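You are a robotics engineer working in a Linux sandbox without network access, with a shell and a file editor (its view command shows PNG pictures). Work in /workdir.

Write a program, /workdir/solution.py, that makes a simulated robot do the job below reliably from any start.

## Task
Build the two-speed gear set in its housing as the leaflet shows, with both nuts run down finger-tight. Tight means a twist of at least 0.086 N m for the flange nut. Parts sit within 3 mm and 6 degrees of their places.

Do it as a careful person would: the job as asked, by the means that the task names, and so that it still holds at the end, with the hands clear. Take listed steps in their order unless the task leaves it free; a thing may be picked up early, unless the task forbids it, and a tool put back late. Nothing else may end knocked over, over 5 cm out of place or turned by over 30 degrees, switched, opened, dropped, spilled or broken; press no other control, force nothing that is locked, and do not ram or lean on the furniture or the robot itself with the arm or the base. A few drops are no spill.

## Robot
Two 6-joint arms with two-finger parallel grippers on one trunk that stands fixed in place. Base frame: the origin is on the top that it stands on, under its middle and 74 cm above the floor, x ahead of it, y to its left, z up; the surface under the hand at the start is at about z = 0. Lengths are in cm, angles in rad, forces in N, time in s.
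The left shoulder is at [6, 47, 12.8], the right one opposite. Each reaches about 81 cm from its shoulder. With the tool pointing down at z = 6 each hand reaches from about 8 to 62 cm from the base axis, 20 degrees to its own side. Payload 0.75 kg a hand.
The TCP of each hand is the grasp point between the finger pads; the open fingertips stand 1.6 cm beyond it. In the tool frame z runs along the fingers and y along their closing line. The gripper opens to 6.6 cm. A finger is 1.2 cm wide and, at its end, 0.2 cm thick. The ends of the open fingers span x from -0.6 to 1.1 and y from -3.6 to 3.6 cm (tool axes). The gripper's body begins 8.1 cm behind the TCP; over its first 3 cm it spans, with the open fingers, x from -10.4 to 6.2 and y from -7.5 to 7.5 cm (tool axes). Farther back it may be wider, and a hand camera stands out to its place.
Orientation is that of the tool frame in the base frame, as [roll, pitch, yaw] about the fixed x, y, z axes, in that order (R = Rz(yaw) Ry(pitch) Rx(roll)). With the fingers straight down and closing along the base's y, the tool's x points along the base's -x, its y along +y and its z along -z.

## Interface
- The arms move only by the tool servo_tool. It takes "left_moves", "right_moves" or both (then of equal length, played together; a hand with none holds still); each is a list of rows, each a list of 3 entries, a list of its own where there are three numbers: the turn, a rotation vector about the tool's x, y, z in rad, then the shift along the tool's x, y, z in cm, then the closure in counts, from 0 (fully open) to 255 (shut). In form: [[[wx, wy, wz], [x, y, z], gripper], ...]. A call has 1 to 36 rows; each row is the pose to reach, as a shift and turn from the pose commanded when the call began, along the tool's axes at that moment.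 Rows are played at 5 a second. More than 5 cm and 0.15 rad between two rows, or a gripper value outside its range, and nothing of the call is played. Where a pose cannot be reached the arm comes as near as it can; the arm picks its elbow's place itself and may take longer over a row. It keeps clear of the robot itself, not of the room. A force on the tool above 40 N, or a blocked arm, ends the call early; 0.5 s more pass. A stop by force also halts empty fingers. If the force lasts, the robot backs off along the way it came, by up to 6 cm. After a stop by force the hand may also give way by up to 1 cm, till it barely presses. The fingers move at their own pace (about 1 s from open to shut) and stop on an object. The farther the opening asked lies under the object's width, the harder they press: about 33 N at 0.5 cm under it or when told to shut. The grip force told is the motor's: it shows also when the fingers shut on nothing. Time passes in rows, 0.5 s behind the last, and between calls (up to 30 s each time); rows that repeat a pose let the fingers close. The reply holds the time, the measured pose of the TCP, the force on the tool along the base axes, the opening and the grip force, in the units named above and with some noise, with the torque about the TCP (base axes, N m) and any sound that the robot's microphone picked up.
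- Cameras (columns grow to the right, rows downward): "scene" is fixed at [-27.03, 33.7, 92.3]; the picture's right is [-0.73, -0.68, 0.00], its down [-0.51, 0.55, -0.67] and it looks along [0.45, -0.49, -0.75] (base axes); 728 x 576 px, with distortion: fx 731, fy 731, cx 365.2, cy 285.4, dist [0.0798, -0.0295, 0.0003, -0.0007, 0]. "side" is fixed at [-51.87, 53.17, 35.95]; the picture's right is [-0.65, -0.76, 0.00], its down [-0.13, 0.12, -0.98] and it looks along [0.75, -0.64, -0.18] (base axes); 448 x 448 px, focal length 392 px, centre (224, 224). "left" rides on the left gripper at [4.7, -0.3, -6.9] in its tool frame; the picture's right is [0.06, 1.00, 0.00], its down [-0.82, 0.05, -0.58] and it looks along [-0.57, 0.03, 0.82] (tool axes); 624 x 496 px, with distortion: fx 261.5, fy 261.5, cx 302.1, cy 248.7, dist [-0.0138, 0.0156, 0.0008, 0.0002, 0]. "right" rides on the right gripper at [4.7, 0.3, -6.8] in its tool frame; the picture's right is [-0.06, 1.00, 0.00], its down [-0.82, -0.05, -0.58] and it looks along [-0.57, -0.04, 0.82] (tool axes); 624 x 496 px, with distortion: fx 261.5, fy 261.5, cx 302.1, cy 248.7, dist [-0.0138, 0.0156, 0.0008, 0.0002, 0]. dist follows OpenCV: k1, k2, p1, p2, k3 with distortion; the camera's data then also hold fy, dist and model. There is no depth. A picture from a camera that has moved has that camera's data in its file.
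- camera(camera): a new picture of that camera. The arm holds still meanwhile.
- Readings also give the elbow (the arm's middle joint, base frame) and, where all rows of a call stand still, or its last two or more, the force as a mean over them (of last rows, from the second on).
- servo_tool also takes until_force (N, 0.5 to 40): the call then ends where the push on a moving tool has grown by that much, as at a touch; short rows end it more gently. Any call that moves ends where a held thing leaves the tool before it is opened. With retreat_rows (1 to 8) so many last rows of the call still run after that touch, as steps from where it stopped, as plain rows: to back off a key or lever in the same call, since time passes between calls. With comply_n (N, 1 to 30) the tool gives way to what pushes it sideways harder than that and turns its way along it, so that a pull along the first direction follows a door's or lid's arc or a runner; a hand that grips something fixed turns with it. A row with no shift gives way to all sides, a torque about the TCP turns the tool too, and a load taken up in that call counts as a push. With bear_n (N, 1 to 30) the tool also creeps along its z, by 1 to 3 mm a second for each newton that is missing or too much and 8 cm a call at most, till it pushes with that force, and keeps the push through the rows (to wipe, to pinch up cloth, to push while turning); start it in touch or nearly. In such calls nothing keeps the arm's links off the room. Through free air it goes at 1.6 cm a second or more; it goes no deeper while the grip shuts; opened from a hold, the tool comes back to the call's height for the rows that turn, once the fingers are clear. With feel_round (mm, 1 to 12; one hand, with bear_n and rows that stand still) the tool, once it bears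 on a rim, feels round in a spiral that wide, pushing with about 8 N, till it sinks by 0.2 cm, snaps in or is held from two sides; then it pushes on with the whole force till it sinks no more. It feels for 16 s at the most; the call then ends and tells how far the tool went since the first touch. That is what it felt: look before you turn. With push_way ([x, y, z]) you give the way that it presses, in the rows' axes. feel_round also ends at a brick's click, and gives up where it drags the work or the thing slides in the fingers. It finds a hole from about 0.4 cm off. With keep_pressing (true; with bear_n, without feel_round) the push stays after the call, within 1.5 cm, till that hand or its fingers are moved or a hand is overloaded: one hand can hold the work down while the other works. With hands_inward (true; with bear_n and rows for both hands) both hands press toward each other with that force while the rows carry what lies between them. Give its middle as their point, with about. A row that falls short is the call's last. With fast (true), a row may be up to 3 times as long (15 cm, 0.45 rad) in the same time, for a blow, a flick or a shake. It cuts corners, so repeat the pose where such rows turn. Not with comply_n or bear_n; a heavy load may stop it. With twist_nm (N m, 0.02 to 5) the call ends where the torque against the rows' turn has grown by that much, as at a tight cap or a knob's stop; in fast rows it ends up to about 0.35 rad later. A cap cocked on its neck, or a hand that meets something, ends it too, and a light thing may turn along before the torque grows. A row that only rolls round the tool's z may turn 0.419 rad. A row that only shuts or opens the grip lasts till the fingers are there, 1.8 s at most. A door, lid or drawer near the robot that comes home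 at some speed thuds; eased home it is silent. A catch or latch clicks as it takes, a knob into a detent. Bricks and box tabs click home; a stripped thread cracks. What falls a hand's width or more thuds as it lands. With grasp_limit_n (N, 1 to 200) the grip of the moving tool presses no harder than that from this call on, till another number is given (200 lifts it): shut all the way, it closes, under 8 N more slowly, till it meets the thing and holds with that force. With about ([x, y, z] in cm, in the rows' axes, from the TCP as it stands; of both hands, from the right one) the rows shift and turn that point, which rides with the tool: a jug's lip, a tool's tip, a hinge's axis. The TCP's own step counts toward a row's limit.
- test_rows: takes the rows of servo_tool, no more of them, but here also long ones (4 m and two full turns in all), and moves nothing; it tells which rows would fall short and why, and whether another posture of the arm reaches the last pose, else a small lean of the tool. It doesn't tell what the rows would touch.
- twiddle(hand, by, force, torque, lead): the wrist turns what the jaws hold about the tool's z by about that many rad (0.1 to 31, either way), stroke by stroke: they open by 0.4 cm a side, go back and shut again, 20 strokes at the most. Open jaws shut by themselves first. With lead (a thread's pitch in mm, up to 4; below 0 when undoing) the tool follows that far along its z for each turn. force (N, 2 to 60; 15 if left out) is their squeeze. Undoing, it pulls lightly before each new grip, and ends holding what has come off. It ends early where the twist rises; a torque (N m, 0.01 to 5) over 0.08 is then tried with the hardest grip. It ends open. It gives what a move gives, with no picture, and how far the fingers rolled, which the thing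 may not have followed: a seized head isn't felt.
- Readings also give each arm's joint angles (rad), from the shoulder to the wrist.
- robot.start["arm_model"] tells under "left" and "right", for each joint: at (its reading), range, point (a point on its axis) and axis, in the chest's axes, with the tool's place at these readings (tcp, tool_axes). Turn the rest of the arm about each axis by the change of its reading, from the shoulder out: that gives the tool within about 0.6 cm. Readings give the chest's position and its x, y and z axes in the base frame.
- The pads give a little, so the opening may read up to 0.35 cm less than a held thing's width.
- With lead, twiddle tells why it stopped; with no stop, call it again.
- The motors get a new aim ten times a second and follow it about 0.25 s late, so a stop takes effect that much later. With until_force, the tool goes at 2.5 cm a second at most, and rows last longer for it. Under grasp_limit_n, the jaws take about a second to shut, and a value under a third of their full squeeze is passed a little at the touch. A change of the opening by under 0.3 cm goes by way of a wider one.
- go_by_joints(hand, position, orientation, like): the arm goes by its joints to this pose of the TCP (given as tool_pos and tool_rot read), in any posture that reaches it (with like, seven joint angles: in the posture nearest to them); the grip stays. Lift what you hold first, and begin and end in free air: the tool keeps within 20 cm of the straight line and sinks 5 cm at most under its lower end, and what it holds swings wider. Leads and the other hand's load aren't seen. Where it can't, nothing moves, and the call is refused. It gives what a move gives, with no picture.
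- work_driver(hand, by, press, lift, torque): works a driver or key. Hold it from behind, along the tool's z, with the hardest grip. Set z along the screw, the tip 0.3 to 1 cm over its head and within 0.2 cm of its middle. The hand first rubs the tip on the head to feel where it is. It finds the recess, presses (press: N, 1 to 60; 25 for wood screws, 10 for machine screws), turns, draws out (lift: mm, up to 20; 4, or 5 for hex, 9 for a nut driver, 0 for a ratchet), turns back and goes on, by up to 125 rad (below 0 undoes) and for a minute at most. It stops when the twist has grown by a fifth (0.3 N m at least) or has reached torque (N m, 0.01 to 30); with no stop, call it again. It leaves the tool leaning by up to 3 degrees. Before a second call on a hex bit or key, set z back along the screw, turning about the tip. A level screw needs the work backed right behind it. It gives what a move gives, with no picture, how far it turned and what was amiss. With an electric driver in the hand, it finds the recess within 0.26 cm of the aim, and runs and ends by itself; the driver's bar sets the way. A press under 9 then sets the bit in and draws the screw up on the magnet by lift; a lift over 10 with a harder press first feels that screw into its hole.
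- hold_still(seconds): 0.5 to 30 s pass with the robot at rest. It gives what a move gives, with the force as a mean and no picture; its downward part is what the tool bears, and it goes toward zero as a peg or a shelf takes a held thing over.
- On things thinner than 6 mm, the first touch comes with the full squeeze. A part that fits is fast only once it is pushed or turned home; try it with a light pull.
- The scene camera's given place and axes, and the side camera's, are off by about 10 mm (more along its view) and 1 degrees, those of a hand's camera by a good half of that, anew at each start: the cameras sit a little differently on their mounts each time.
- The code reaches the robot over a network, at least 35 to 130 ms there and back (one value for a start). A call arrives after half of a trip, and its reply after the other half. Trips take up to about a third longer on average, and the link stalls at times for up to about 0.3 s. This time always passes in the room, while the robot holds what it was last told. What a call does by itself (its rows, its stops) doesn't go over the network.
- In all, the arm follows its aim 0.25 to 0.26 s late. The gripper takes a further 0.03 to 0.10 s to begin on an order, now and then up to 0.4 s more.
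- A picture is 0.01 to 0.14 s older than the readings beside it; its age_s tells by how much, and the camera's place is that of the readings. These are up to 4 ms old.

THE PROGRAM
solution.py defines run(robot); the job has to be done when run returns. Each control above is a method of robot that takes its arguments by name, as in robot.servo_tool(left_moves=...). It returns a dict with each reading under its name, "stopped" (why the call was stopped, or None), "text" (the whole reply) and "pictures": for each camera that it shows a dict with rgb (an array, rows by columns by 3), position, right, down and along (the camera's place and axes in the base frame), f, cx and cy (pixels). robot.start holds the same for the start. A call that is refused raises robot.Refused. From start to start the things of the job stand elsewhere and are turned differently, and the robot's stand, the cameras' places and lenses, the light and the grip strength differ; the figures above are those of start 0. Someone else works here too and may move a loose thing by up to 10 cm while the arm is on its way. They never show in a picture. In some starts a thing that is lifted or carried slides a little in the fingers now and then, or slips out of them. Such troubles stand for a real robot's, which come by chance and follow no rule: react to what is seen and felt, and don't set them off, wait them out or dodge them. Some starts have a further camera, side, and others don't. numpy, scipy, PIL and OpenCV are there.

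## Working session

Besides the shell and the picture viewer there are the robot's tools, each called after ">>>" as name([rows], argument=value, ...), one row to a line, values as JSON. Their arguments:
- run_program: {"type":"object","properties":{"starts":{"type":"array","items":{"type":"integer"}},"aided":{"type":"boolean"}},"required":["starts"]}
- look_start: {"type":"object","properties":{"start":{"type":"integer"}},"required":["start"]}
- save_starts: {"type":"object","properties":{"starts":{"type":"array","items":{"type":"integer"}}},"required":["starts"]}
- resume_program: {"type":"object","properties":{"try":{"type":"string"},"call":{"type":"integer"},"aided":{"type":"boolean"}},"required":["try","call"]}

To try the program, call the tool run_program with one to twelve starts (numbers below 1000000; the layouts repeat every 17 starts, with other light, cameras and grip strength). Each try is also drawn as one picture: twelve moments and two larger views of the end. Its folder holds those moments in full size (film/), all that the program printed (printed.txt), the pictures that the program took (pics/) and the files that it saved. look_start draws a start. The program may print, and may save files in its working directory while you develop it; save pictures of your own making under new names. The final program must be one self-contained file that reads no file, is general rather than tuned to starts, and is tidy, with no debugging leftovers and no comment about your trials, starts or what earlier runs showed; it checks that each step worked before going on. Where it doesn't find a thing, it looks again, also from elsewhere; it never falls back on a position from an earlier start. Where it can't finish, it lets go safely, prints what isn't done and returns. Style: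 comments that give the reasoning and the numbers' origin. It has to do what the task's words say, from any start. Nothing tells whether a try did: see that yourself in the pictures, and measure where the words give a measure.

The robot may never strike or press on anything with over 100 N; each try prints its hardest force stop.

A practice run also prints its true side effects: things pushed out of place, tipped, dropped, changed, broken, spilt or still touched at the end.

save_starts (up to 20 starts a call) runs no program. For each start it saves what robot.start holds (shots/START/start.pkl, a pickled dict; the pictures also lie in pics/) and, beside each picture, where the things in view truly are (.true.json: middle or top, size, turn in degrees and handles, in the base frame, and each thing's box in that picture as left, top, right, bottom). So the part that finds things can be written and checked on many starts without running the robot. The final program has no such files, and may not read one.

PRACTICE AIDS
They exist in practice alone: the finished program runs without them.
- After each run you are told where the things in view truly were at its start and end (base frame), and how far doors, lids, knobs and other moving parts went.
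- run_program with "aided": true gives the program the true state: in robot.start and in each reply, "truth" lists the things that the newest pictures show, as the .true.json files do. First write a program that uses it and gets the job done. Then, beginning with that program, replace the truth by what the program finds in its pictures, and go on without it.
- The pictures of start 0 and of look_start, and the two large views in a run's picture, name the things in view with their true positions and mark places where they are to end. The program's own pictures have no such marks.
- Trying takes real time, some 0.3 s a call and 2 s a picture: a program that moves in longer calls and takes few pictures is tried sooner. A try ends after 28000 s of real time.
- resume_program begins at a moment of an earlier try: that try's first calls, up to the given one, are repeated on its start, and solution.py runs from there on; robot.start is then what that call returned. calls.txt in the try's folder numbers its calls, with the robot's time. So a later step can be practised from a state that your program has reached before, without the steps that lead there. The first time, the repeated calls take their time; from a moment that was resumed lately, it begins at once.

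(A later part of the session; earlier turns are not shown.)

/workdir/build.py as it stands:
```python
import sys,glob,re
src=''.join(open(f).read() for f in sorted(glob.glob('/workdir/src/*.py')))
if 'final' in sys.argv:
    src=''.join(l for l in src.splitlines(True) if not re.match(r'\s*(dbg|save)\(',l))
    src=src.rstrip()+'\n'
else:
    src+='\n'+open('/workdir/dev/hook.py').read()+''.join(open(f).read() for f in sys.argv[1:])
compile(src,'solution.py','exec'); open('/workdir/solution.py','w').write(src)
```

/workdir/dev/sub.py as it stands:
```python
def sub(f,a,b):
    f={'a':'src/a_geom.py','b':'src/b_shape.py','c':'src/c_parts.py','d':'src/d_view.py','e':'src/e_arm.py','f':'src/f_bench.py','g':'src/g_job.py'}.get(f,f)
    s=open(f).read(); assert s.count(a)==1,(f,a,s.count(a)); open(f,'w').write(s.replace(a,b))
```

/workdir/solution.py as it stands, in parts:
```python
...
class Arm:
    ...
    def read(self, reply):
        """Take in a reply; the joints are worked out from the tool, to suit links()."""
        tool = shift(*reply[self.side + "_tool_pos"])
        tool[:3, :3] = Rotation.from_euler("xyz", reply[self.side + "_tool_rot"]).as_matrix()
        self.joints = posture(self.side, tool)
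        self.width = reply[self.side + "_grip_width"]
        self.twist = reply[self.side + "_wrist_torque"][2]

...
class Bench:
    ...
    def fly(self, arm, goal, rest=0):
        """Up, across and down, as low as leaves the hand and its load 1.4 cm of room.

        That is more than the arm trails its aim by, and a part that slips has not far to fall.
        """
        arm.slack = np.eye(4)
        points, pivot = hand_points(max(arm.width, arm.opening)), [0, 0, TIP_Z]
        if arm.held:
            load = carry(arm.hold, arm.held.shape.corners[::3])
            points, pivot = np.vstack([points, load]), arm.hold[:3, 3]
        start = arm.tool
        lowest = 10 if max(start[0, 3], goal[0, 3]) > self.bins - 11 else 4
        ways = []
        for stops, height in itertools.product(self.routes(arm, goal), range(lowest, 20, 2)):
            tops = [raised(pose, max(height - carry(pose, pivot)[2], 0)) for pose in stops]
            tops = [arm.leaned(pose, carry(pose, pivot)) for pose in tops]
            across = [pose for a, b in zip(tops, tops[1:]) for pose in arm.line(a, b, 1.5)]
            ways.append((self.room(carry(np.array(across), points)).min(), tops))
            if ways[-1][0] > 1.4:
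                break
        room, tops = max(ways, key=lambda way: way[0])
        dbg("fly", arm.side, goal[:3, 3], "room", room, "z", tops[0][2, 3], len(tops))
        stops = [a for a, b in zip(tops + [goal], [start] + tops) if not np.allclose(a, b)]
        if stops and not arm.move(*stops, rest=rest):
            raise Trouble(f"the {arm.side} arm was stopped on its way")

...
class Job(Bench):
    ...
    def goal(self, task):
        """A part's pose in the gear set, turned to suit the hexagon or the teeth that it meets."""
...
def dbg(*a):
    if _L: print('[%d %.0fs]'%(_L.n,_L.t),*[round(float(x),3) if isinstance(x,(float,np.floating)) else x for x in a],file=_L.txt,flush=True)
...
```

>>> resume_program(try="050_start171", call=484, aided=true)

```text
start 171: the program ran to its end; ended at 871 s after 107 calls; force stops 0; side effects: none; picture: runs/051_start171/film.png
truly, at the start (base frame, cm): ball bearing middle [26.2, 33.5, 0.5], turned -130.0 degrees; ball bearing middle [35.1, 45.0, 0.5], turned 134.0 degrees; ball bearing middle [41.6, 28.2, 0.5], turned -51.0 degrees; ball bearing middle [6.3, 31.0, 0.5], turned 90.0 degrees; input shaft middle [36.0, 32.5, 5.0], turned -25.0 degrees; output shaft middle [36.0, 27.5, 5.0], turned -12.0 degrees; small drive gear middle [17.1, 27.2, 0.7], turned -16.0 degrees; large driven gear middle [15.7, -10.1, 0.7], turned -92.0 degrees; large drive gear middle [20.5, -29.0, 0.7], turned 56.0 degrees; small driven gear middle [35.7, 12.4, 0.7], turned -69.0 degrees; spacer sleeve middle [30.3, -23.6, 1.0], turned 48.0 degrees; grooved shift collar middle [36.9, -27.2, 1.0], turned -109.0 degrees; shift fork middle [44.0, -35.0, 1.2], turned 81.0 degrees; shift rail middle [36.0,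 22.5, 3.8], turned 92.0 degrees; bearing plate middle [36.3, -6.8, 0.5], turned -103.0 degrees; flange nut middle [42.6, 15.9, 0.5], turned -120.0 degrees
truly, at the end (base frame, cm): ball bearing middle [26.0, 2.9, 2.4], turned 169.0 degrees; ball bearing middle [26.0, 7.1, 2.4], turned -153.0 degrees; ball bearing middle [26.0, 7.1, 9.5], turned -142.0 degrees; ball bearing middle [26.0, 2.9, 9.5], turned 149.0 degrees; input shaft middle [26.0, 7.0, 6.1], turned -30.0 degrees; output shaft middle [26.0, 2.9, 6.1], turned -72.0 degrees; small drive gear middle [26.0, 7.0, 4.2], turned -30.0 degrees; large driven gear middle [26.0, 2.9, 4.2], turned -80.0 degrees; large drive gear middle [26.0, 7.1, 7.6], turned 90.0 degrees; small driven gear middle [26.0, 3.0, 7.6], turned -135.0 degrees; spacer sleeve middle [26.0, 7.0, 5.9], turned 137.0 degrees; grooved shift collar middle [26.0, 3.0, 5.9], turned -34.0 degrees; shift fork middle [24.2, 1.2, 6.7], turned -134.0 degrees; shift rail middle [22.6, -0.5, 6.8], turned 101.0 degrees; bearing plate middle [24.9, 5.0, 9.0], turned -90.0 degrees; flange nut middle [26.0, -2.8, 10.0], turned 110.0 degrees
16 gripped wrist 0.044 twist -0.02 ['flange nut [26.0, -2.8] z[9.5, 10.5] tilt0 yaw94.0']
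16 on wrist 0.044 twist 0.21 ['flange nut [26.0, -2.8] z[9.5, 10.5] tilt0 yaw94.0']
16 on wrist 0.051 twist 0.34 ['flange nut [26.0, -2.8] z[9.5, 10.5] tilt0 yaw94.0']
16 back wrist 0.048 twist -0.15 ['flange nut [26.0, -2.8] z[9.5, 10.5] tilt0 yaw94.0']
16 back wrist 0.030 twist -0.25 ['flange nut [26.0, -2.8] z[9.5, 10.5] tilt0 yaw94.0']
16 back wrist 0.008 twist -0.33 ['flange nut [26.0, -2.8] z[9.5, 10.5] tilt0 yaw94.0']
16 back wrist -0.021 twist -0.34 ['flange nut [26.0, -2.8] z[9.5, 10.5] tilt0 yaw95.0']
16 back wrist -0.045 twist -0.29 ['flange nut [26.0, -2.8] z[9.5, 10.5] tilt0 yaw97.0']
16 back wrist -0.069 twist -0.24 ['flange nut [26.0, -2.8] z[9.5, 10.5] tilt0 yaw98.0']
16 back wrist -0.094 twist -0.25 ['flange nut [26.0, -2.8] z[9.5, 10.5] tilt0 yaw99.0']
16 back wrist -0.121 twist -0.24 ['flange nut [26.0, -2.8] z[9.5, 10.5] tilt0 yaw101.0']
16 back wrist -0.148 twist -0.22 ['flange nut [26.0, -2.8] z[9.5, 10.5] tilt0 yaw103.0']
16 back wrist -0.173 twist -0.19 ['flange nut [26.0, -2.8] z[9.5, 10.5] tilt0 yaw104.0']
16 back wrist -0.202 twist -0.20 ['flange nut [26.0, -2.8] z[9.5, 10.5] tilt0 yaw106.0']
16 back wrist -0.229 twist -0.16 ['flange nut [26.0, -2.8] z[9.5, 10.5] tilt0 yaw107.0']
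16 back wrist -0.252 twist -0.15 ['flange nut [26.0, -2.8] z[9.5, 10.5] tilt0 yaw109.0']
16 back wrist -0.273 twist -0.15 ['flange nut [26.0, -2.8] z[9.5, 10.5] tilt0 yaw110.0']
15 gripped wrist -0.214 twist 0.02 []
15 on wrist -0.209 twist 0.11 []
15 on wrist -0.196 twist 0.24 []
15 on wrist -0.185 twist 0.25 []
15 on wrist -0.174 twist 0.25 []
15 on wrist -0.167 twist 0.28 []
15 on wrist -0.154 twist 0.28 []
15 on wrist -0.143 twist 0.34 []
15 back wrist -0.147 twist -0.07 []
15 back wrist -0.170 twist -0.12 []
15 back wrist -0.193 twist -0.24 []
15 back wrist -0.218 twist -0.26 []
15 back wrist -0.235 twist -0.33 []
15 back wrist -0.263 twist -0.30 []
15 back wrist -0.288 twist -0.33 []
15 back wrist -0.317 twist -0.28 []
15 back wrist -0.343 twist -0.24 []
15 back wrist -0.364 twist -0.23 []
15 back wrist -0.390 twist -0.26 []
15 back wrist -0.417 twist -0.18 []
15 back wrist -0.446 twist -0.22 []
15 back wrist -0.470 twist -0.15 []
calls 107 sim 871.4 real 226 cpu 3
```

```bash
cd /workdir && python - <<'E'
exec(open('dev/sub.py').read())
sub('f','''        room, tops = max(ways, key=lambda way: way[0])
        dbg("fly", arm.side, goal[:3, 3], "room", room, "z", tops[0][2, 3], len(tops))
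''','''        _, tops = max(ways, key=lambda way: way[0])
        dbg("fly", arm.side, goal[:3, 3], "room", _, "z", tops[0][2, 3], len(tops))
''')
E
python build.py final; cat src/b_shape.py; python - <<'E'
import ast,re
src=open('/workdir/solution.py').read(); tree=ast.parse(src)
for f in ast.walk(tree):
    if isinstance(f,ast.FunctionDef):
        st={n.id for n in ast.walk(f) if isinstance(n,ast.Name) and isinstance(n.ctx,ast.Store)}|{a.arg for a in f.args.args}
        ld={n.id for n in ast.walk(f) if isinstance(n,ast.Name) and isinstance(n.ctx,ast.Load)}
        u=st-ld-{'_','self'}
        if u: print('unused in',f.name,u)
        if len(re.findall(r'\b'+f.name+r'\b',src))<2 and not f.name.startswith('__'): print('unused fn',f.name)
for n in tree.body:
    if isinstance(n,ast.Assign):
        for t in ast.walk(n):
            if isinstance(t,ast.Name) and isinstance(t.ctx,ast.Store) and len(re.findall(r'\b'+t.id+r'\b',src))<2: print('unused const',t.id)
at={n.attr for n in ast.walk(tree) if isinstance(n,ast.Attribute) and isinstance(n.ctx,ast.Store)}-{n.attr for n in ast.walk(tree) if isinstance(n,ast.Attribute) and isinstance(n.ctx,ast.Load)}
print('attrs never read',at)
E
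grep -n -i "truth\|dbg\|open(\|trial\|earlier\|\bruns\?\b\|TODO\|print(" solution.py | cut -c1-140; awk 'length>100{print FNR}' solution.py
```

```text
# ---------------------------------------------------------------------------
# Shapes: every part is a stack of flat outlines drawn out along its z
# ---------------------------------------------------------------------------

def circle(radius, x=0.0, y=0.0, corners=48):
    a = (np.arange(corners) + 0.5) * 2 * PI / corners
    return np.c_[x + radius * np.cos(a), y + radius * np.sin(a)]


def hexagon(flats, x=0.0, y=0.0):
    """A flat faces along x."""
    return circle(flats / np.sqrt(3), x, y, 6)


def box(x0, x1, y0, y1, radius=0.01):
    """A rectangle with rounded corners."""
    a = np.linspace(0, PI / 2, 7)
    middles = [(x1 - radius, y1 - radius), (x0 + radius, y1 - radius),
               (x0 + radius, y0 + radius), (x1 - radius, y0 + radius)]
    return np.vstack([m + radius * np.c_[np.cos(a + k * PI / 2), np.sin(a + k * PI / 2)]
                      for k, m in enumerate(middles)])


def along(outline, count):
    """Evenly spread points of a closed outline, and its directions there."""
    sides = np.roll(outline, -1, 0) - outline
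    ends = np.r_[0, np.cumsum(norm(sides, axis=1))]
    at = (np.arange(count) + 0.5) * ends[-1] / count
    i = np.searchsorted(ends, at) - 1
    return outline[i] + unit(sides[i]) * (at - ends[i])[:, None], unit(sides[i])


class Slab:
    """An outline with holes, between two heights."""
    CELL = 0.025  # finer than a pixel of a hand camera at the fingertips

    def __init__(self, outline, z0, z1, holes=()):
        self.corners = np.vstack([np.insert(outline, 2, z, 1) for z in (z0, z1)])
        self.low, self.high = np.r_[outline.min(0), z0], np.r_[outline.max(0), z1]
        size = (self.high - self.low)[:2]
        self.filled = np.zeros((size[::-1] / self.CELL).astype(int) + 2, np.uint8)
        for line, value in [(outline, 1)] + [(hole, 0) for hole in holes]:
            cells = np.rint((line - self.low[:2]) / self.CELL).astype(np.int32)
            cv2.fillPoly(self.filled, [cells], value)
        # Some thirty points spread through its material.
        rows, columns = np.nonzero(cv2.erode(self.filled, np.ones((7, 7), np.uint8), borderValue=0))
        heights = np.random.default_rng(0).uniform(z0, z1, len(rows))
        inside = np.c_[self.low[:2] + self.CELL * np.c_[columns, rows], heights]
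        self.inside = inside[::len(rows) // 30]
        # As an obstacle it is a box, its corners rounded to give the area of its hull.
        hull = cv2.contourArea(cv2.convexHull(outline.astype(np.float32)))
        self.corner = min(np.sqrt(max(size.prod() - hull, 0) / (4 - PI)), size.min() / 2)

    def blocks(self, points, eye):
        """Which points it hides from eye."""
        ray = eye - points
        ray[ray == 0] = 1e-9
        a, b = (self.low - points) / ray, (self.high - points) / ray
        # The first millimetre of a ray is left out, or edges would hide themselves.
        enter = np.maximum(np.minimum(a, b).max(1), 0.1 / norm(ray, axis=1))
        leave = np.minimum(np.maximum(a, b).min(1), 1)
        hit = enter < leave
        if hit.any():
            t = np.linspace(enter[hit], leave[hit], 12)[..., None]
            cells = np.rint((points[hit] + t * ray[hit] - self.low) / self.CELL).astype(int)
            hit[hit] = self.filled[cells[..., 1], cells[..., 0]].any(0)
        return hit

    def distance(self, points):
        """Everything under the slab counts as solid too."""
        out = np.maximum(self.low - points, points - self.high)[..., :2] + self.corner
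        side = norm(np.maximum(out, 0), axis=-1) + np.minimum(out.max(-1), 0) - self.corner
        return np.maximum(side, points[..., 2] - self.high[2])


# Which half of a level edge shows well. Those of the underside show from below only.
NEAR, FAR, ROUND, UNDER = 1, -1, 0, 2


class Shape:
    """Slabs, and those edges of them that show in a picture. The origin is at the foot.

    face: the height at which most edges lie; fold: how often it repeats in a turn (0: round).
    """

    def __init__(self, face=0.0, fold=1):
        self.face, self.fold = face, fold
        self.slabs, self.walls = [], []
        self.points, self.ways, self.sides = np.zeros((0, 3)), np.zeros((0, 3)), np.zeros(0)
        self.corners = self.inside = np.zeros((0, 3))
        self.radius = self.height = 0.0

    def slab(self, outline, z0, z1, *holes):
        self.slabs.append(Slab(outline, z0, z1, holes))
        self.corners = np.vstack([self.corners, self.slabs[-1].corners])
        self.inside = np.vstack([self.inside, self.slabs[-1].inside])
        self.radius = max(self.radius, norm(outline, axis=1).max())
        self.height = max(self.height, z1)

    def edge(self, points, ways, side=ROUND):
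        self.points = np.vstack([self.points, points])
        self.ways = np.vstack([self.ways, np.broadcast_to(ways, points.shape)])
        self.sides = np.r_[self.sides, np.full(len(points), side)]

    def line(self, a, b, count):
        self.edge(np.linspace(a, b, count + 4)[2:-2], unit(np.subtract(b, a)))

    def rim(self, outline, z, count, side=ROUND, keep=None):
        """A level edge with the material on its left; side tells which half shows well."""
        points, ways = along(outline, count)
        kept = keep(*points.T) if keep else slice(None)
        self.edge(np.insert(points[kept], 2, z, 1), np.insert(ways[kept], 2, 0, 1), side)

    def wall(self, outline, z0, z1, count):
        """A convex upright wall: its two outermost lines depend on the viewer."""
        self.walls.append((outline, np.linspace(z0, z1, count + 2)[1:-1]))

    def edges(self, eye):
        """Points and directions of the edges that show from eye."""
        outs = np.cross(self.ways, UP)
        facing = np.where(self.sides == UNDER, eye[2] < self.points[:, 2],
                          ((eye - self.points) * outs).sum(1) * self.sides >= 0)
        points, ways, outs = [self.points[facing]], [self.ways[facing]], [outs[facing]]
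        for outline, heights in self.walls:
            rays = (outline - eye[:2]) @ [1, 1j]
            bearing = np.angle(rays * rays.mean().conjugate())
            for i in (bearing.argmin(), bearing.argmax()) if np.ptp(bearing) < 2 else ():
                repeat = np.ones((len(heights), 1))
                points.append(np.c_[repeat * outline[i], heights])
                ways.append(repeat * UP)
                outs.append(repeat * np.r_[unit(outline[i] - outline.mean(0)), 0])
        points, ways = np.vstack(points), np.vstack(ways)
        shown = ~self.hides(points + 0.05 * np.vstack(outs), eye)
        return points[shown], ways[shown]

    def hides(self, points, eye):
        hidden = np.zeros(len(points), bool)
        for slab in self.slabs:
            hidden |= slab.blocks(points, eye)
        return hidden


unused fn run
unused in hook {'task'}
attrs never read set()
264:# Axes of the gear set in the housing, whose x runs from the input to the output shaft.
688:        # An edge is a peak of the slope that runs the right way and stands out of the grain.
2084:        """Run the held nut down, stroke by stroke, till the wrist feels it tight on the plate."""
2320:                print("While standing back:", trouble)
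2324:def run(robot):
2334:        print(f"Stopped: {trouble}. Not fitted: {', '.join(names)}.")
```

```bash
cd /workdir && python build.py final && cp solution.py /tmp/final_052.py && md5sum solution.py && grep -c "truth\|dbg(" solution.py
```

```text
7d521aebce49f3c2fdf013baa11cf76f  solution.py
0
```

>>> run_program(starts=[1700,1701,1702,1703,1704,1705,1706,1707,1708,1709,1710,1711])

```text
start 1700: the program ran to its end; ended at 837 s after 510 calls; force stops 0; side effects: none; picture: runs/052_start1700/film.png
truly, at the start (base frame, cm): ball bearing middle [33.7, 12.5, 0.5], turned 6.0 degrees; ball bearing middle [39.9, -5.4, 0.5], turned 167.0 degrees; ball bearing middle [46.2, -4.6, 0.5], turned -174.0 degrees; ball bearing middle [14.3, -2.3, 0.5], turned 70.0 degrees; input shaft middle [41.0, 17.5, 5.0], turned -25.0 degrees; output shaft middle [41.0, 12.5, 5.0], turned -12.0 degrees; small drive gear middle [46.6, 27.0, 0.7], turned -127.0 degrees; large driven gear middle [16.5, -15.4, 0.7], turned -79.0 degrees; large drive gear middle [19.9, -40.3, 0.7], turned 95.0 degrees; small driven gear middle [46.3, 7.4, 0.7], turned -62.0 degrees; spacer sleeve middle [33.0, -42.8, 1.0], turned 106.0 degrees; grooved shift collar middle [46.2, -16.4, 1.0], turned -137.0 degrees; shift fork middle [6.8, -18.4, 1.2], turned -87.0 degrees; shift rail middle [41.0, 7.5, 3.8], turned 92.0 degrees; bearing plate middle [42.7, -39.6, 0.5], turned -90.0 degrees; flange nut middle [21.3, -27.6, 0.5], turned 98.0 degrees
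truly, at the end (base frame, cm): ball bearing middle [31.0, -12.1, 9.5], turned 6.0 degrees; ball bearing middle [31.0, -12.1, 2.4], turned -134.0 degrees; ball bearing middle [31.0, -7.9, 9.5], turned -174.0 degrees; ball bearing middle [31.0, -7.9, 2.4], turned 77.0 degrees; input shaft middle [31.0, -7.9, 6.1], turned -28.0 degrees; output shaft middle [31.0, -12.1, 6.1], turned 32.0 degrees; small drive gear middle [31.0, -7.9, 4.2], turned 92.0 degrees; large driven gear middle [31.1, -12.1, 4.2], turned -41.0 degrees; large drive gear middle [31.0, -7.9, 7.6], turned 152.0 degrees; small driven gear middle [31.1, -12.1, 7.6], turned 43.0 degrees; spacer sleeve middle [31.0, -7.9, 5.9], turned 166.0 degrees; grooved shift collar middle [31.1, -12.0, 5.9], turned -122.0 degrees; shift fork middle [29.3, -13.8, 6.7], turned -135.0 degrees; shift rail middle [27.6, -15.4, 6.8], turned 78.0 degrees; bearing plate middle [29.9, -10.0, 9.0], turned -90.0 degrees; flange nut middle [31.0, -2.2, 10.0], turned -70.0 degrees

start 1701: the program ran to its end; ended at 862 s after 521 calls; force stops 0; side effects: none; picture: runs/052_start1701/film.png
truly, at the start (base frame, cm): ball bearing middle [26.2, 33.5, 0.5], turned -130.0 degrees; ball bearing middle [35.1, 45.0, 0.5], turned 134.0 degrees; ball bearing middle [41.6, 28.2, 0.5], turned -51.0 degrees; ball bearing middle [6.3, 31.0, 0.5], turned 90.0 degrees; input shaft middle [36.0, 32.5, 5.0], turned -25.0 degrees; output shaft middle [36.0, 27.5, 5.0], turned -12.0 degrees; small drive gear middle [17.1, 27.2, 0.7], turned -16.0 degrees; large driven gear middle [15.7, -10.1, 0.7], turned -92.0 degrees; large drive gear middle [20.5, -29.0, 0.7], turned 56.0 degrees; small driven gear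 middle [35.7, 12.4, 0.7], turned -69.0 degrees; spacer sleeve middle [30.3, -23.6, 1.0], turned 48.0 degrees; grooved shift collar middle [36.9, -27.2, 1.0], turned -109.0 degrees; shift fork middle [44.0, -35.0, 1.2], turned 81.0 degrees; shift rail middle [36.0, 22.5, 3.8], turned 92.0 degrees; bearing plate middle [36.3, -6.8, 0.5], turned -103.0 degrees; flange nut middle [42.6, 15.9, 0.5], turned -120.0 degrees
truly, at the end (base frame, cm): ball bearing middle [26.0, 7.1, 2.4], turned -153.0 degrees; ball bearing middle [26.0, 7.0, 9.5], turned -142.0 degrees; ball bearing middle [26.0, 2.9, 9.5], turned 120.0 degrees; input shaft middle [26.0, 7.0, 6.1], turned -33.0 degrees; output shaft middle [26.0, 2.9, 6.1], turned -71.0 degrees; small drive gear middle [26.0, 7.0, 4.2], turned -31.0 degrees; large driven gear middle [26.0, 2.9, 4.2], turned -79.0 degrees; large drive gear middle [26.0, 7.0, 7.6], turned 90.0 degrees; small driven gear middle [26.0, 2.9, 7.6], turned -15.0 degrees; spacer sleeve middle [26.0, 7.0, 5.9], turned 138.0 degrees; grooved shift collar middle [26.0, 2.9, 5.9], turned -17.0 degrees; shift fork middle [24.2, 1.1, 6.7], turned -136.0 degrees; shift rail middle [22.6, -0.5, 6.8], turned 94.0 degrees; bearing plate middle [24.9, 4.9, 9.0], turned -90.0 degrees; flange nut middle [26.0, -2.8, 10.0], turned 90.0 degrees; flange nut middle [26.0, 12.8, 10.0], turned -18.0 degrees

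start 1702: the program ran to its end; ended at 896 s after 532 calls; force stops 0; side effects: none; picture: runs/052_start1702/film.png
truly, at the start (base frame, cm): ball bearing middle [26.3, 11.6, 0.5], turned -144.0 degrees; ball bearing middle [10.0, 9.4, 0.5], turned -179.0 degrees; ball bearing middle [18.8, 17.1, 0.5], turned -72.0 degrees; ball bearing middle [8.6, 18.0, 0.5], turned 25.0 degrees; input shaft middle [36.0, 17.5, 5.0], turned -25.0 degrees; output shaft middle [36.0, 12.5, 5.0], turned -12.0 degrees; small drive gear middle [41.8, 0.1, 0.7], turned -90.0 degrees; large driven gear middle [29.6, -37.8, 0.7], turned -175.0 degrees; large drive gear middle [13.0, -16.2, 0.7], turned 32.0 degrees; small driven gear middle [25.6, 25.8, 0.7], turned 34.0 degrees; spacer sleeve middle [37.7, -13.2, 1.0], turned 169.0 degrees; grooved shift collar middle [7.5, -30.9, 1.0], turned 95.0 degrees; shift fork middle [28.2, -45.1, 1.2], turned -4.0 degrees; shift rail middle [36.0, 7.5, 3.8], turned 92.0 degrees; bearing plate middle [40.3, -31.4, 0.5], turned -88.0 degrees; flange nut middle [15.3, 3.0, 0.5], turned -70.0 degrees
truly, at the end (base frame, cm): ball bearing middle [26.0, -12.1, 2.4], turned -175.0 degrees; ball bearing middle [26.0, -12.1, 9.5], turned -135.0 degrees; ball bearing middle [26.0, -7.9, 2.4], turned 48.0 degrees; ball bearing middle [26.0, -7.9, 9.5], turned 40.0 degrees; input shaft middle [26.0, -8.0, 6.1], turned -15.0 degrees; output shaft middle [26.0, -12.1, 6.1], turned -26.0 degrees; small drive gear middle [26.0, -8.0, 4.2], turned -75.0 degrees; large driven gear middle [26.0, -12.1, 4.2], turned -169.0 degrees; large drive gear middle [26.0, -8.0, 7.6], turned -14.0 degrees; small driven gear middle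 [26.0, -12.1, 7.6], turned 172.0 degrees; spacer sleeve middle [26.0, -8.0, 5.9], turned -176.0 degrees; grooved shift collar middle [26.0, -12.0, 5.9], turned 128.0 degrees; shift fork middle [24.2, -13.8, 6.7], turned -135.0 degrees; shift rail middle [22.6, -15.5, 6.8], turned 78.0 degrees; bearing plate middle [24.9, -10.0, 9.0], turned -90.0 degrees; flange nut middle [26.0, -2.2, 10.0], turned 107.0 degrees

start 1703: the program ran to its end; ended at 825 s after 489 calls; force stops 0; side effects: none; picture: runs/052_start1703/film.png
truly, at the start (base frame, cm): ball bearing middle [30.1, 36.6, 0.5], turned -79.0 degrees; ball bearing middle [28.6, 25.6, 0.5], turned 47.0 degrees; ball bearing middle [40.5, 41.9, 0.5], turned 123.0 degrees; ball bearing middle [5.0, 27.2, 0.5], turned 72.0 degrees; input shaft middle [36.0, 32.5, 5.0], turned -25.0 degrees; output shaft middle [36.0, 27.5, 5.0], turned -12.0 degrees; small drive gear middle [43.8, 17.0, 0.7], turned 161.0 degrees; large driven gear middle [11.7, -7.4, 0.7], turned -37.0 degrees; large drive gear middle [25.9, -18.1, 0.7], turned -180.0 degrees; small driven gear middle [14.9, 16.9, 0.7], turned -127.0 degrees; spacer sleeve middle [38.1, -15.0, 1.0], turned 44.0 degrees; grooved shift collar middle [33.0, -13.9, 1.0], turned -1.0 degrees; shift fork middle [17.6, -26.4, 1.2], turned -4.0 degrees; shift rail middle [36.0, 22.5, 3.8], turned 92.0 degrees; bearing plate middle [49.3, -27.0, 0.5], turned 5.0 degrees; flange nut middle [15.0, 11.0, 0.5], turned -53.0 degrees
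truly, at the end (base frame, cm): ball bearing middle [26.0, 7.1, 9.5], turned -109.0 degrees; ball bearing middle [26.0, 2.9, 9.5], turned -28.0 degrees; ball bearing middle [26.0, 7.1, 2.4], turned -122.0 degrees; input shaft middle [26.0, 7.1, 6.1], turned -30.0 degrees; output shaft middle [26.0, 2.9, 6.1], turned -74.0 degrees; small drive gear middle [26.0, 7.0, 4.2], turned 150.0 degrees; large driven gear middle [26.0, 2.9, 4.2], turned -22.0 degrees; large drive gear middle [26.0, 7.1, 7.6], turned -149.0 degrees; small driven gear middle [26.0, 2.9, 7.6], turned -45.0 degrees; spacer sleeve middle [26.0, 7.1, 5.9], turned 150.0 degrees; grooved shift collar middle [26.0, 2.9, 5.9], turned 4.0 degrees; shift fork middle [24.2, 1.1, 6.7], turned -134.0 degrees; shift rail middle [22.6, -0.5, 6.8], turned 92.0 degrees; bearing plate middle [24.9, 5.0, 9.0], turned -90.0 degrees; flange nut middle [26.0, 12.8, 10.0], turned 167.0 degrees; flange nut middle [26.0, -2.8, 10.0], turned 43.0 degrees

start 1704: the program ran to its end; ended at 822 s after 486 calls; force stops 0; side effects: none; picture: runs/052_start1704/film.png
truly, at the start (base frame, cm): ball bearing middle [15.5, 31.8, 0.5], turned 53.0 degrees; ball bearing middle [25.3, 24.0, 0.5], turned 163.0 degrees; ball bearing middle [25.6, 35.7, 0.5], turned -33.0 degrees; ball bearing middle [46.0, 14.6, 0.5], turned 14.0 degrees; input shaft middle [41.0, 32.5, 5.0], turned -25.0 degrees; output shaft middle [41.0, 27.5, 5.0], turned -12.0 degrees; small drive gear middle [42.2, -5.9, 0.7], turned 115.0 degrees; large driven gear middle [20.6, -16.4, 0.7], turned 7.0 degrees; large drive gear middle [42.9, -35.1, 0.7], turned 30.0 degrees; small driven gear middle [13.2, 23.9, 0.7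], turned -49.0 degrees; spacer sleeve middle [33.8, -34.8, 1.0], turned -54.0 degrees; grooved shift collar middle [23.6, -8.9, 1.0], turned -156.0 degrees; shift fork middle [49.8, -3.4, 1.2], turned -69.0 degrees; shift rail middle [41.0, 22.5, 3.8], turned 92.0 degrees; bearing plate middle [41.1, -19.8, 0.5], turned 72.0 degrees; flange nut middle [40.9, 15.3, 0.5], turned 118.0 degrees
truly, at the end (base frame, cm): ball bearing middle [31.0, 2.9, 9.5], turned 68.0 degrees; ball bearing middle [31.0, 2.9, 2.4], turned 164.0 degrees; ball bearing middle [31.0, 7.1, 2.4], turned 100.0 degrees; ball bearing middle [31.0, 7.1, 9.5], turned -17.0 degrees; input shaft middle [31.0, 7.1, 6.1], turned -30.0 degrees; output shaft middle [31.0, 2.9, 6.1], turned -72.0 degrees; small drive gear middle [31.0, 7.1, 4.2], turned 90.0 degrees; large driven gear middle [31.0, 2.9, 4.2], turned 20.0 degrees; large drive gear middle [31.0, 7.0, 7.6], turned 30.0 degrees; small driven gear middle [31.0, 2.9, 7.6], turned -44.0 degrees; spacer sleeve middle [31.1, 7.1, 5.9], turned 52.0 degrees; grooved shift collar middle [31.1, 2.9, 5.9], turned -141.0 degrees; shift fork middle [29.2, 1.1, 6.7], turned -135.0 degrees; shift rail middle [27.6, -0.5, 6.8], turned 92.0 degrees; bearing plate middle [29.9, 5.0, 9.0], turned -90.0 degrees; flange nut middle [31.0, 12.8, 10.0], turned -136.0 degrees

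start 1705: the program ran to its end; ended at 847 s after 497 calls; force stops 0; side effects: none; picture: runs/052_start1705/film.png
truly, at the start (base frame, cm): ball bearing middle [17.1, 8.7, 0.5], turned -171.0 degrees; ball bearing middle [13.1, 26.2, 0.5], turned 141.0 degrees; ball bearing middle [14.1, 16.4, 0.5], turned 95.0 degrees; ball bearing middle [42.3, 7.4, 0.5], turned -108.0 degrees; input shaft middle [41.0, 27.5, 5.0], turned -25.0 degrees; output shaft middle [41.0, 22.5, 5.0], turned -12.0 degrees; small drive gear middle [35.0, 33.7, 0.7], turned 50.0 degrees; large driven gear middle [12.8, -6.6, 0.7], turned 169.0 degrees; large drive gear middle [31.2, -18.7, 0.7], turned -22.0 degrees; small driven gear middle [44.4, -2.9, 0.7], turned -111.0 degrees; spacer sleeve middle [39.0, -0.8, 1.0], turned -157.0 degrees; grooved shift collar middle [29.4, -29.0, 1.0], turned 88.0 degrees; shift fork middle [20.5, -35.1, 1.2], turned 36.0 degrees; shift rail middle [41.0, 17.5, 3.8], turned 92.0 degrees; bearing plate middle [54.6, -24.9, 0.5], turned 121.0 degrees; flange nut middle [44.8, -10.1, 0.5], turned -4.0 degrees
truly, at the end (base frame, cm): ball bearing middle [31.0, 2.1, 9.5], turned -141.0 degrees; ball bearing middle [31.0, -2.1, 2.4], turned 112.0 degrees; ball bearing middle [31.0, 2.1, 2.4], turned -114.0 degrees; ball bearing middle [31.0, -2.1, 9.5], turned -154.0 degrees; input shaft middle [31.0, 2.1, 6.1], turned -14.0 degrees; output shaft middle [31.0, -2.1, 6.1], turned -58.0 degrees; small drive gear middle [31.0, 2.1, 4.2], turned -13.0 degrees; large driven gear middle [31.0, -2.1, 4.2], turned 168.0 degrees; large drive gear middle [31.0, 2.0, 7.6], turned 45.0 degrees; small driven gear middle [31.0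, -2.1, 7.6], turned -99.0 degrees; spacer sleeve middle [31.0, 2.1, 5.9], turned -68.0 degrees; grooved shift collar middle [30.9, -2.0, 5.9], turned 135.0 degrees; shift fork middle [29.2, -3.8, 6.7], turned -134.0 degrees; shift rail middle [27.6, -5.5, 6.8], turned 143.0 degrees; bearing plate middle [29.9, 0.0, 9.0], turned -90.0 degrees; flange nut middle [31.0, -7.8, 10.0], turned 94.0 degrees

start 1706: the program ran to its end; ended at 801 s after 484 calls; force stops 0; side effects: none; picture: runs/052_start1706/film.png
truly, at the start (base frame, cm): ball bearing middle [31.1, 15.7, 0.5], turned 142.0 degrees; ball bearing middle [22.0, -2.1, 0.5], turned 37.0 degrees; ball bearing middle [12.2, 18.7, 0.5], turned 13.0 degrees; ball bearing middle [46.6, 21.4, 0.5], turned 136.0 degrees; input shaft middle [41.0, 17.5, 5.0], turned -25.0 degrees; output shaft middle [41.0, 12.5, 5.0], turned -12.0 degrees; small drive gear middle [18.0, 26.1, 0.7], turned 154.0 degrees; large driven gear middle [28.1, -28.4, 0.7], turned 163.0 degrees; large drive gear middle [21.1, -16.0, 0.7], turned 119.0 degrees; small driven gear middle [26.9, 7.2, 0.7], turned -54.0 degrees; spacer sleeve middle [42.5, -12.6, 1.0], turned -127.0 degrees; grooved shift collar middle [48.7, -17.3, 1.0], turned -81.0 degrees; shift fork middle [12.3, -26.6, 1.2], turned -59.0 degrees; shift rail middle [41.0, 7.5, 3.8], turned 92.0 degrees; bearing plate middle [30.3, -44.3, 0.5], turned -98.0 degrees; flange nut middle [13.0, 10.3, 0.5], turned -125.0 degrees
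truly, at the end (base frame, cm): ball bearing middle [31.0, -12.1, 2.4], turned 98.0 degrees; ball bearing middle [31.0, -7.9, 2.4], turned -52.0 degrees; ball bearing middle [31.0, -8.0, 9.5], turned 92.0 degrees; ball bearing middle [31.0, -12.1, 9.5], turned -180.0 degrees; input shaft middle [31.0, -8.0, 6.1], turned -30.0 degrees; output shaft middle [31.0, -12.1, 6.1], turned 47.0 degrees; small drive gear middle [31.0, -8.0, 4.2], turned -89.0 degrees; large driven gear middle [31.0, -12.1, 4.2], turned -161.0 degrees; large drive gear middle [31.0, -7.9, 7.6], turned -150.0 degrees; small driven gear middle [31.0, -12.1, 7.6], turned -45.0 degrees; spacer sleeve middle [31.0, -7.9, 5.9], turned -37.0 degrees; grooved shift collar middle [31.0, -12.1, 5.9], turned -66.0 degrees; shift fork middle [29.2, -13.9, 6.7], turned -135.0 degrees; shift rail middle [27.6, -15.5, 6.8], turned 47.0 degrees; bearing plate middle [29.9, -10.0, 9.0], turned -90.0 degrees; flange nut middle [31.0, -17.8, 10.0], turned -29.0 degrees

start 1707: the program ran to its end; ended at 816 s after 507 calls; force stops 0; side effects: none; picture: runs/052_start1707/film.png
truly, at the start (base frame, cm): ball bearing middle [26.0, 15.0, 0.5], turned -74.0 degrees; ball bearing middle [44.8, 18.5, 0.5], turned -147.0 degrees; ball bearing middle [31.3, 27.6, 0.5], turned -101.0 degrees; ball bearing middle [38.6, 31.7, 0.5], turned -153.0 degrees; input shaft middle [36.0, 22.5, 5.0], turned -25.0 degrees; output shaft middle [36.0, 17.5, 5.0], turned -12.0 degrees; small drive gear middle [10.8, 4.3, 0.7], turned -115.0 degrees; large driven gear middle [27.2, -32.3, 0.7], turned 53.0 degrees; large drive gear middle [43.0, -16.1, 0.7], turned 17.0 degrees; small driven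 gear middle [39.1, -6.8, 0.7], turned 132.0 degrees; spacer sleeve middle [36.4, -17.5, 1.0], turned 159.0 degrees; grooved shift collar middle [11.1, -22.5, 1.0], turned -130.0 degrees; shift fork middle [9.3, -8.7, 1.2], turned 105.0 degrees; shift rail middle [36.0, 12.5, 3.8], turned 92.0 degrees; bearing plate middle [38.8, -33.5, 0.5], turned 101.0 degrees; flange nut middle [29.6, 21.0, 0.5], turned 71.0 degrees
truly, at the end (base frame, cm): ball bearing middle [26.0, -7.0, 9.5], turned -57.0 degrees; ball bearing middle [26.0, -2.9, 9.5], turned 154.0 degrees; ball bearing middle [26.0, -7.1, 2.4], turned -130.0 degrees; ball bearing middle [26.0, -2.9, 2.4], turned -17.0 degrees; input shaft middle [26.0, -2.9, 6.1], turned -27.0 degrees; output shaft middle [26.0, -7.0, 6.1], turned -56.0 degrees; small drive gear middle [26.0, -2.9, 4.2], turned -84.0 degrees; large driven gear middle [26.0, -7.0, 4.2], turned 115.0 degrees; large drive gear middle [26.0, -2.9, 7.6], turned 31.0 degrees; small driven gear middle [26.0, -7.0, 7.6], turned 164.0 degrees; spacer sleeve middle [26.0, -2.9, 5.9], turned 144.0 degrees; grooved shift collar middle [26.0, -7.0, 5.9], turned -129.0 degrees; shift fork middle [24.2, -8.8, 6.7], turned -134.0 degrees; shift rail middle [22.6, -10.5, 6.8], turned 106.0 degrees; bearing plate middle [24.9, -5.0, 9.0], turned -90.0 degrees; flange nut middle [26.0, 2.8, 10.0], turned 158.0 degrees

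start 1708: the program ran to its end; ended at 869 s after 534 calls; force stops 0; side effects: none; picture: runs/052_start1708/film.png
truly, at the start (base frame, cm): ball bearing middle [26.2, 18.0, 0.5], turned 5.0 degrees; ball bearing middle [25.4, 6.5, 0.5], turned -168.0 degrees; ball bearing middle [50.5, 23.9, 0.5], turned -180.0 degrees; ball bearing middle [44.9, -4.7, 0.5], turned -1.0 degrees; input shaft middle [41.0, 17.5, 5.0], turned -25.0 degrees; output shaft middle [41.0, 12.5, 5.0], turned -12.0 degrees; small drive gear middle [19.9, 21.1, 0.7], turned -76.0 degrees; large driven gear middle [44.7, -18.8, 0.7], turned -98.0 degrees; large drive gear middle [24.9, -37.1, 0.7], turned 158.0 degrees; small driven gear middle [25.9, 25.2, 0.7], turned -80.0 degrees; spacer sleeve middle [18.1, -28.5, 1.0], turned 142.0 degrees; grooved shift collar middle [36.9, -49.7, 1.0], turned -78.0 degrees; shift fork middle [19.7, -47.3, 1.2], turned 83.0 degrees; shift rail middle [41.0, 7.5, 3.8], turned 92.0 degrees; bearing plate middle [40.2, -35.4, 0.5], turned -100.0 degrees; flange nut middle [52.1, 1.4, 0.5], turned -73.0 degrees
truly, at the end (base frame, cm): ball bearing middle [31.0, -12.1, 9.5], turned 35.0 degrees; ball bearing middle [31.0, -7.9, 2.4], turned -168.0 degrees; ball bearing middle [31.0, -7.9, 9.5], turned 164.0 degrees; ball bearing middle [31.0, -12.1, 2.4], turned 30.0 degrees; input shaft middle [31.0, -7.9, 6.1], turned -30.0 degrees; output shaft middle [31.0, -12.1, 6.1], turned 65.0 degrees; small drive gear middle [31.0, -8.0, 4.2], turned 150.0 degrees; large driven gear middle [31.0, -12.1, 4.2], turned -60.0 degrees; large drive gear middle [31.0, -7.9, 7.6], turned -150.0 degrees; small driven gear middle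 [31.0, -12.1, 7.6], turned -105.0 degrees; grooved shift collar middle [31.0, -12.1, 5.9], turned -3.0 degrees; shift fork middle [29.3, -13.8, 6.7], turned -135.0 degrees; shift rail middle [27.6, -15.5, 6.8], turned 77.0 degrees; bearing plate middle [29.8, -10.0, 9.0], turned -90.0 degrees; flange nut middle [31.0, -17.8, 10.0], turned -22.0 degrees; flange nut middle [31.0, -2.2, 10.0], turned 49.0 degrees

start 1709: the program ran to its end; ended at 826 s after 504 calls; force stops 0; side effects: none; picture: runs/052_start1709/film.png
truly, at the start (base frame, cm): ball bearing middle [20.7, 27.7, 0.5], turned 86.0 degrees; ball bearing middle [48.5, 13.4, 0.5], turned -149.0 degrees; ball bearing middle [25.0, 18.6, 0.5], turned -126.0 degrees; ball bearing middle [14.6, 4.0, 0.5], turned -90.0 degrees; input shaft middle [41.0, 27.5, 5.0], turned -25.0 degrees; output shaft middle [41.0, 22.5, 5.0], turned -12.0 degrees; small drive gear middle [13.3, 18.9, 0.7], turned -159.0 degrees; large driven gear middle [33.3, -17.9, 0.7], turned -84.0 degrees; large drive gear middle [39.4, -27.1, 0.7], turned -165.0 degrees; small driven gear middle [46.7, 3.9, 0.7], turned -13.0 degrees; spacer sleeve middle [19.9, -2.0, 1.0], turned 150.0 degrees; grooved shift collar middle [40.7, -36.2, 1.0], turned -83.0 degrees; shift fork middle [11.8, -26.0, 1.2], turned 5.0 degrees; shift rail middle [41.0, 17.5, 3.8], turned 92.0 degrees; bearing plate middle [47.5, -11.9, 0.5], turned 90.0 degrees; flange nut middle [35.2, 32.7, 0.5], turned 43.0 degrees
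truly, at the end (base frame, cm): ball bearing middle [31.0, -2.1, 2.4], turned 50.0 degrees; ball bearing middle [31.0, 2.0, 9.5], turned -149.0 degrees; ball bearing middle [31.0, -2.1, 9.5], turned -140.0 degrees; ball bearing middle [31.0, 2.1, 2.4], turned -43.0 degrees; input shaft middle [31.0, 2.1, 6.1], turned -29.0 degrees; output shaft middle [31.0, -2.1, 6.1], turned -73.0 degrees; small drive gear middle [31.0, 2.1, 4.2], turned -148.0 degrees; large driven gear middle [31.1, -2.1, 4.2], turned -60.0 degrees; large drive gear middle [31.1, 2.1, 7.6], turned -89.0 degrees; small driven gear middle [31.1, -2.1, 7.6], turned -44.0 degrees; spacer sleeve middle [31.1, 2.1, 5.9], turned 135.0 degrees; grooved shift collar middle [31.0, -2.1, 5.9], turned -20.0 degrees; shift fork middle [29.3, -3.9, 6.7], turned -135.0 degrees; shift rail middle [27.6, -5.5, 6.8], turned 105.0 degrees; bearing plate middle [29.9, -0.1, 9.0], turned -90.0 degrees; flange nut middle [31.0, 7.8, 10.0], turned 168.0 degrees

start 1710: the program ran to its end; ended at 864 s after 517 calls; force stops 0; side effects: none; picture: runs/052_start1710/film.png
truly, at the start (base frame, cm): ball bearing middle [45.9, 34.3, 0.5], turned 166.0 degrees; ball bearing middle [46.2, 18.4, 0.5], turned -14.0 degrees; ball bearing middle [14.5, 23.0, 0.5], turned 92.0 degrees; ball bearing middle [13.6, 12.8, 0.5], turned -59.0 degrees; input shaft middle [41.0, 27.5, 5.0], turned -25.0 degrees; output shaft middle [41.0, 22.5, 5.0], turned -12.0 degrees; small drive gear middle [46.2, 9.5, 0.7], turned 36.0 degrees; large driven gear middle [33.4, -34.6, 0.7], turned -42.0 degrees; large drive gear middle [29.3, -19.5, 0.7], turned -86.0 degrees; small driven gear middle [28.5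, 30.0, 0.7], turned 121.0 degrees; spacer sleeve middle [19.4, -33.8, 1.0], turned 2.0 degrees; grooved shift collar middle [14.4, -17.4, 1.0], turned 83.0 degrees; shift fork middle [52.6, -23.2, 1.2], turned 86.0 degrees; shift rail middle [41.0, 17.5, 3.8], turned 92.0 degrees; bearing plate middle [42.2, -19.0, 0.5], turned 74.0 degrees; flange nut middle [41.5, 0.1, 0.5], turned 112.0 degrees
truly, at the end (base frame, cm): ball bearing middle [31.0, 2.1, 9.5], turned 62.0 degrees; ball bearing middle [31.0, -2.1, 9.5], turned -90.0 degrees; ball bearing middle [31.0, -2.0, 2.4], turned 61.0 degrees; ball bearing middle [31.0, 2.1, 2.4], turned 89.0 degrees; input shaft middle [31.0, 2.1, 6.1], turned -18.0 degrees; output shaft middle [31.0, -2.0, 6.1], turned -74.0 degrees; small drive gear middle [31.0, 2.1, 4.2], turned -17.0 degrees; large driven gear middle [30.9, -2.0, 4.2], turned -10.0 degrees; large drive gear middle [31.0, 2.1, 7.6], turned -16.0 degrees; small driven gear middle [31.0, -2.1, 7.6], turned 52.0 degrees; spacer sleeve middle [31.0, 2.1, 5.9], turned 33.0 degrees; grooved shift collar middle [31.0, -2.0, 5.9], turned 83.0 degrees; shift fork middle [29.2, -3.8, 6.7], turned -134.0 degrees; shift rail middle [27.6, -5.5, 6.8], turned 105.0 degrees; bearing plate middle [29.9, 0.0, 9.0], turned -90.0 degrees; flange nut middle [31.0, 7.8, 10.0], turned -139.0 degrees

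start 1711: the program ran to its end; ended at 3080 s after 1039 calls; force stops 0; side effects: none; picture: runs/052_start1711/film.png
truly, at the start (base frame, cm): ball bearing middle [29.5, 23.8, 0.5], turned -164.0 degrees; ball bearing middle [19.6, 22.0, 0.5], turned -163.0 degrees; ball bearing middle [12.7, 6.1, 0.5], turned -67.0 degrees; ball bearing middle [41.9, 0.0, 0.5], turned -100.0 degrees; input shaft middle [41.0, 27.5, 5.0], turned -25.0 degrees; output shaft middle [41.0, 22.5, 5.0], turned -12.0 degrees; small drive gear middle [49.0, 19.4, 0.7], turned -120.0 degrees; large driven gear middle [22.4, -20.2, 0.7], turned -177.0 degrees; large drive gear middle [32.8, -23.9, 0.7], turned -52.0 degrees; small driven gear middle [50.6, 4.8, 0.7], turned 58.0 degrees; spacer sleeve middle [20.7, 12.1, 1.0], turned -59.0 degrees; grooved shift collar middle [43.1, -7.6, 1.0], turned -113.0 degrees; shift fork middle [23.5, -33.7, 1.2], turned -23.0 degrees; shift rail middle [41.0, 17.5, 3.8], turned 92.0 degrees; bearing plate middle [43.2, -26.4, 0.5], turned -92.0 degrees; flange nut middle [19.9, 7.0, 0.5], turned -170.0 degrees
truly, at the end (base frame, cm): ball bearing middle [31.0, 2.0, 9.5], turned 171.0 degrees; ball bearing middle [31.0, 2.1, 2.4], turned -12.0 degrees; ball bearing middle [4.3, 0.9, 0.5], turned -60.0 degrees; ball bearing middle [31.0, -2.1, 2.4], turned 152.0 degrees; input shaft middle [31.0, 2.1, 6.1], turned -17.0 degrees; output shaft middle [31.0, -2.0, 6.1], turned -73.0 degrees; small drive gear middle [31.0, 2.1, 4.2], turned -137.0 degrees; large driven gear middle [31.0, -2.0, 4.2], turned -129.0 degrees; large drive gear middle [31.0, 2.1, 7.6], turned -14.0 degrees; small driven gear middle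 [31.0, -2.1, 7.6], turned -11.0 degrees; spacer sleeve middle [31.0, 2.1, 5.9], turned -179.0 degrees; grooved shift collar middle [31.0, -2.0, 5.9], turned -81.0 degrees; shift fork middle [29.2, -3.8, 6.7], turned -135.0 degrees; shift rail middle [27.6, -5.5, 6.8], turned 106.0 degrees; bearing plate middle [29.9, 0.0, 9.0], turned -90.0 degrees; flange nut middle [19.9, 7.0, 0.5], turned -170.0 degrees
Stopped: the ball bearing is nowhere to be seen. Not fitted: ball bearing, flange nut, flange nut.
```

```bash
cd /workdir; for d in runs/052_*; do echo "$d: $(cat $d/printed.txt | head -3)"; done; ls runs/052_start1700; head -3 runs/052_start1700/calls.txt | cut -c1-200
```

```text
runs/052_start1700: 
runs/052_start1701: 
runs/052_start1702: 
runs/052_start1703: 
runs/052_start1704: 
runs/052_start1705: 
runs/052_start1706: 
runs/052_start1707: 
runs/052_start1708: 
runs/052_start1709: 
runs/052_start1710: 
runs/052_start1711: Stopped: the ball bearing is nowhere to be seen. Not fitted: ball bearing, flange nut, flange nut.
calls.txt
film
film.png
pics
printed.txt
solution.py
1 1.1 s hold_still
2 1.1 s camera
3 2.2 s hold_still
```

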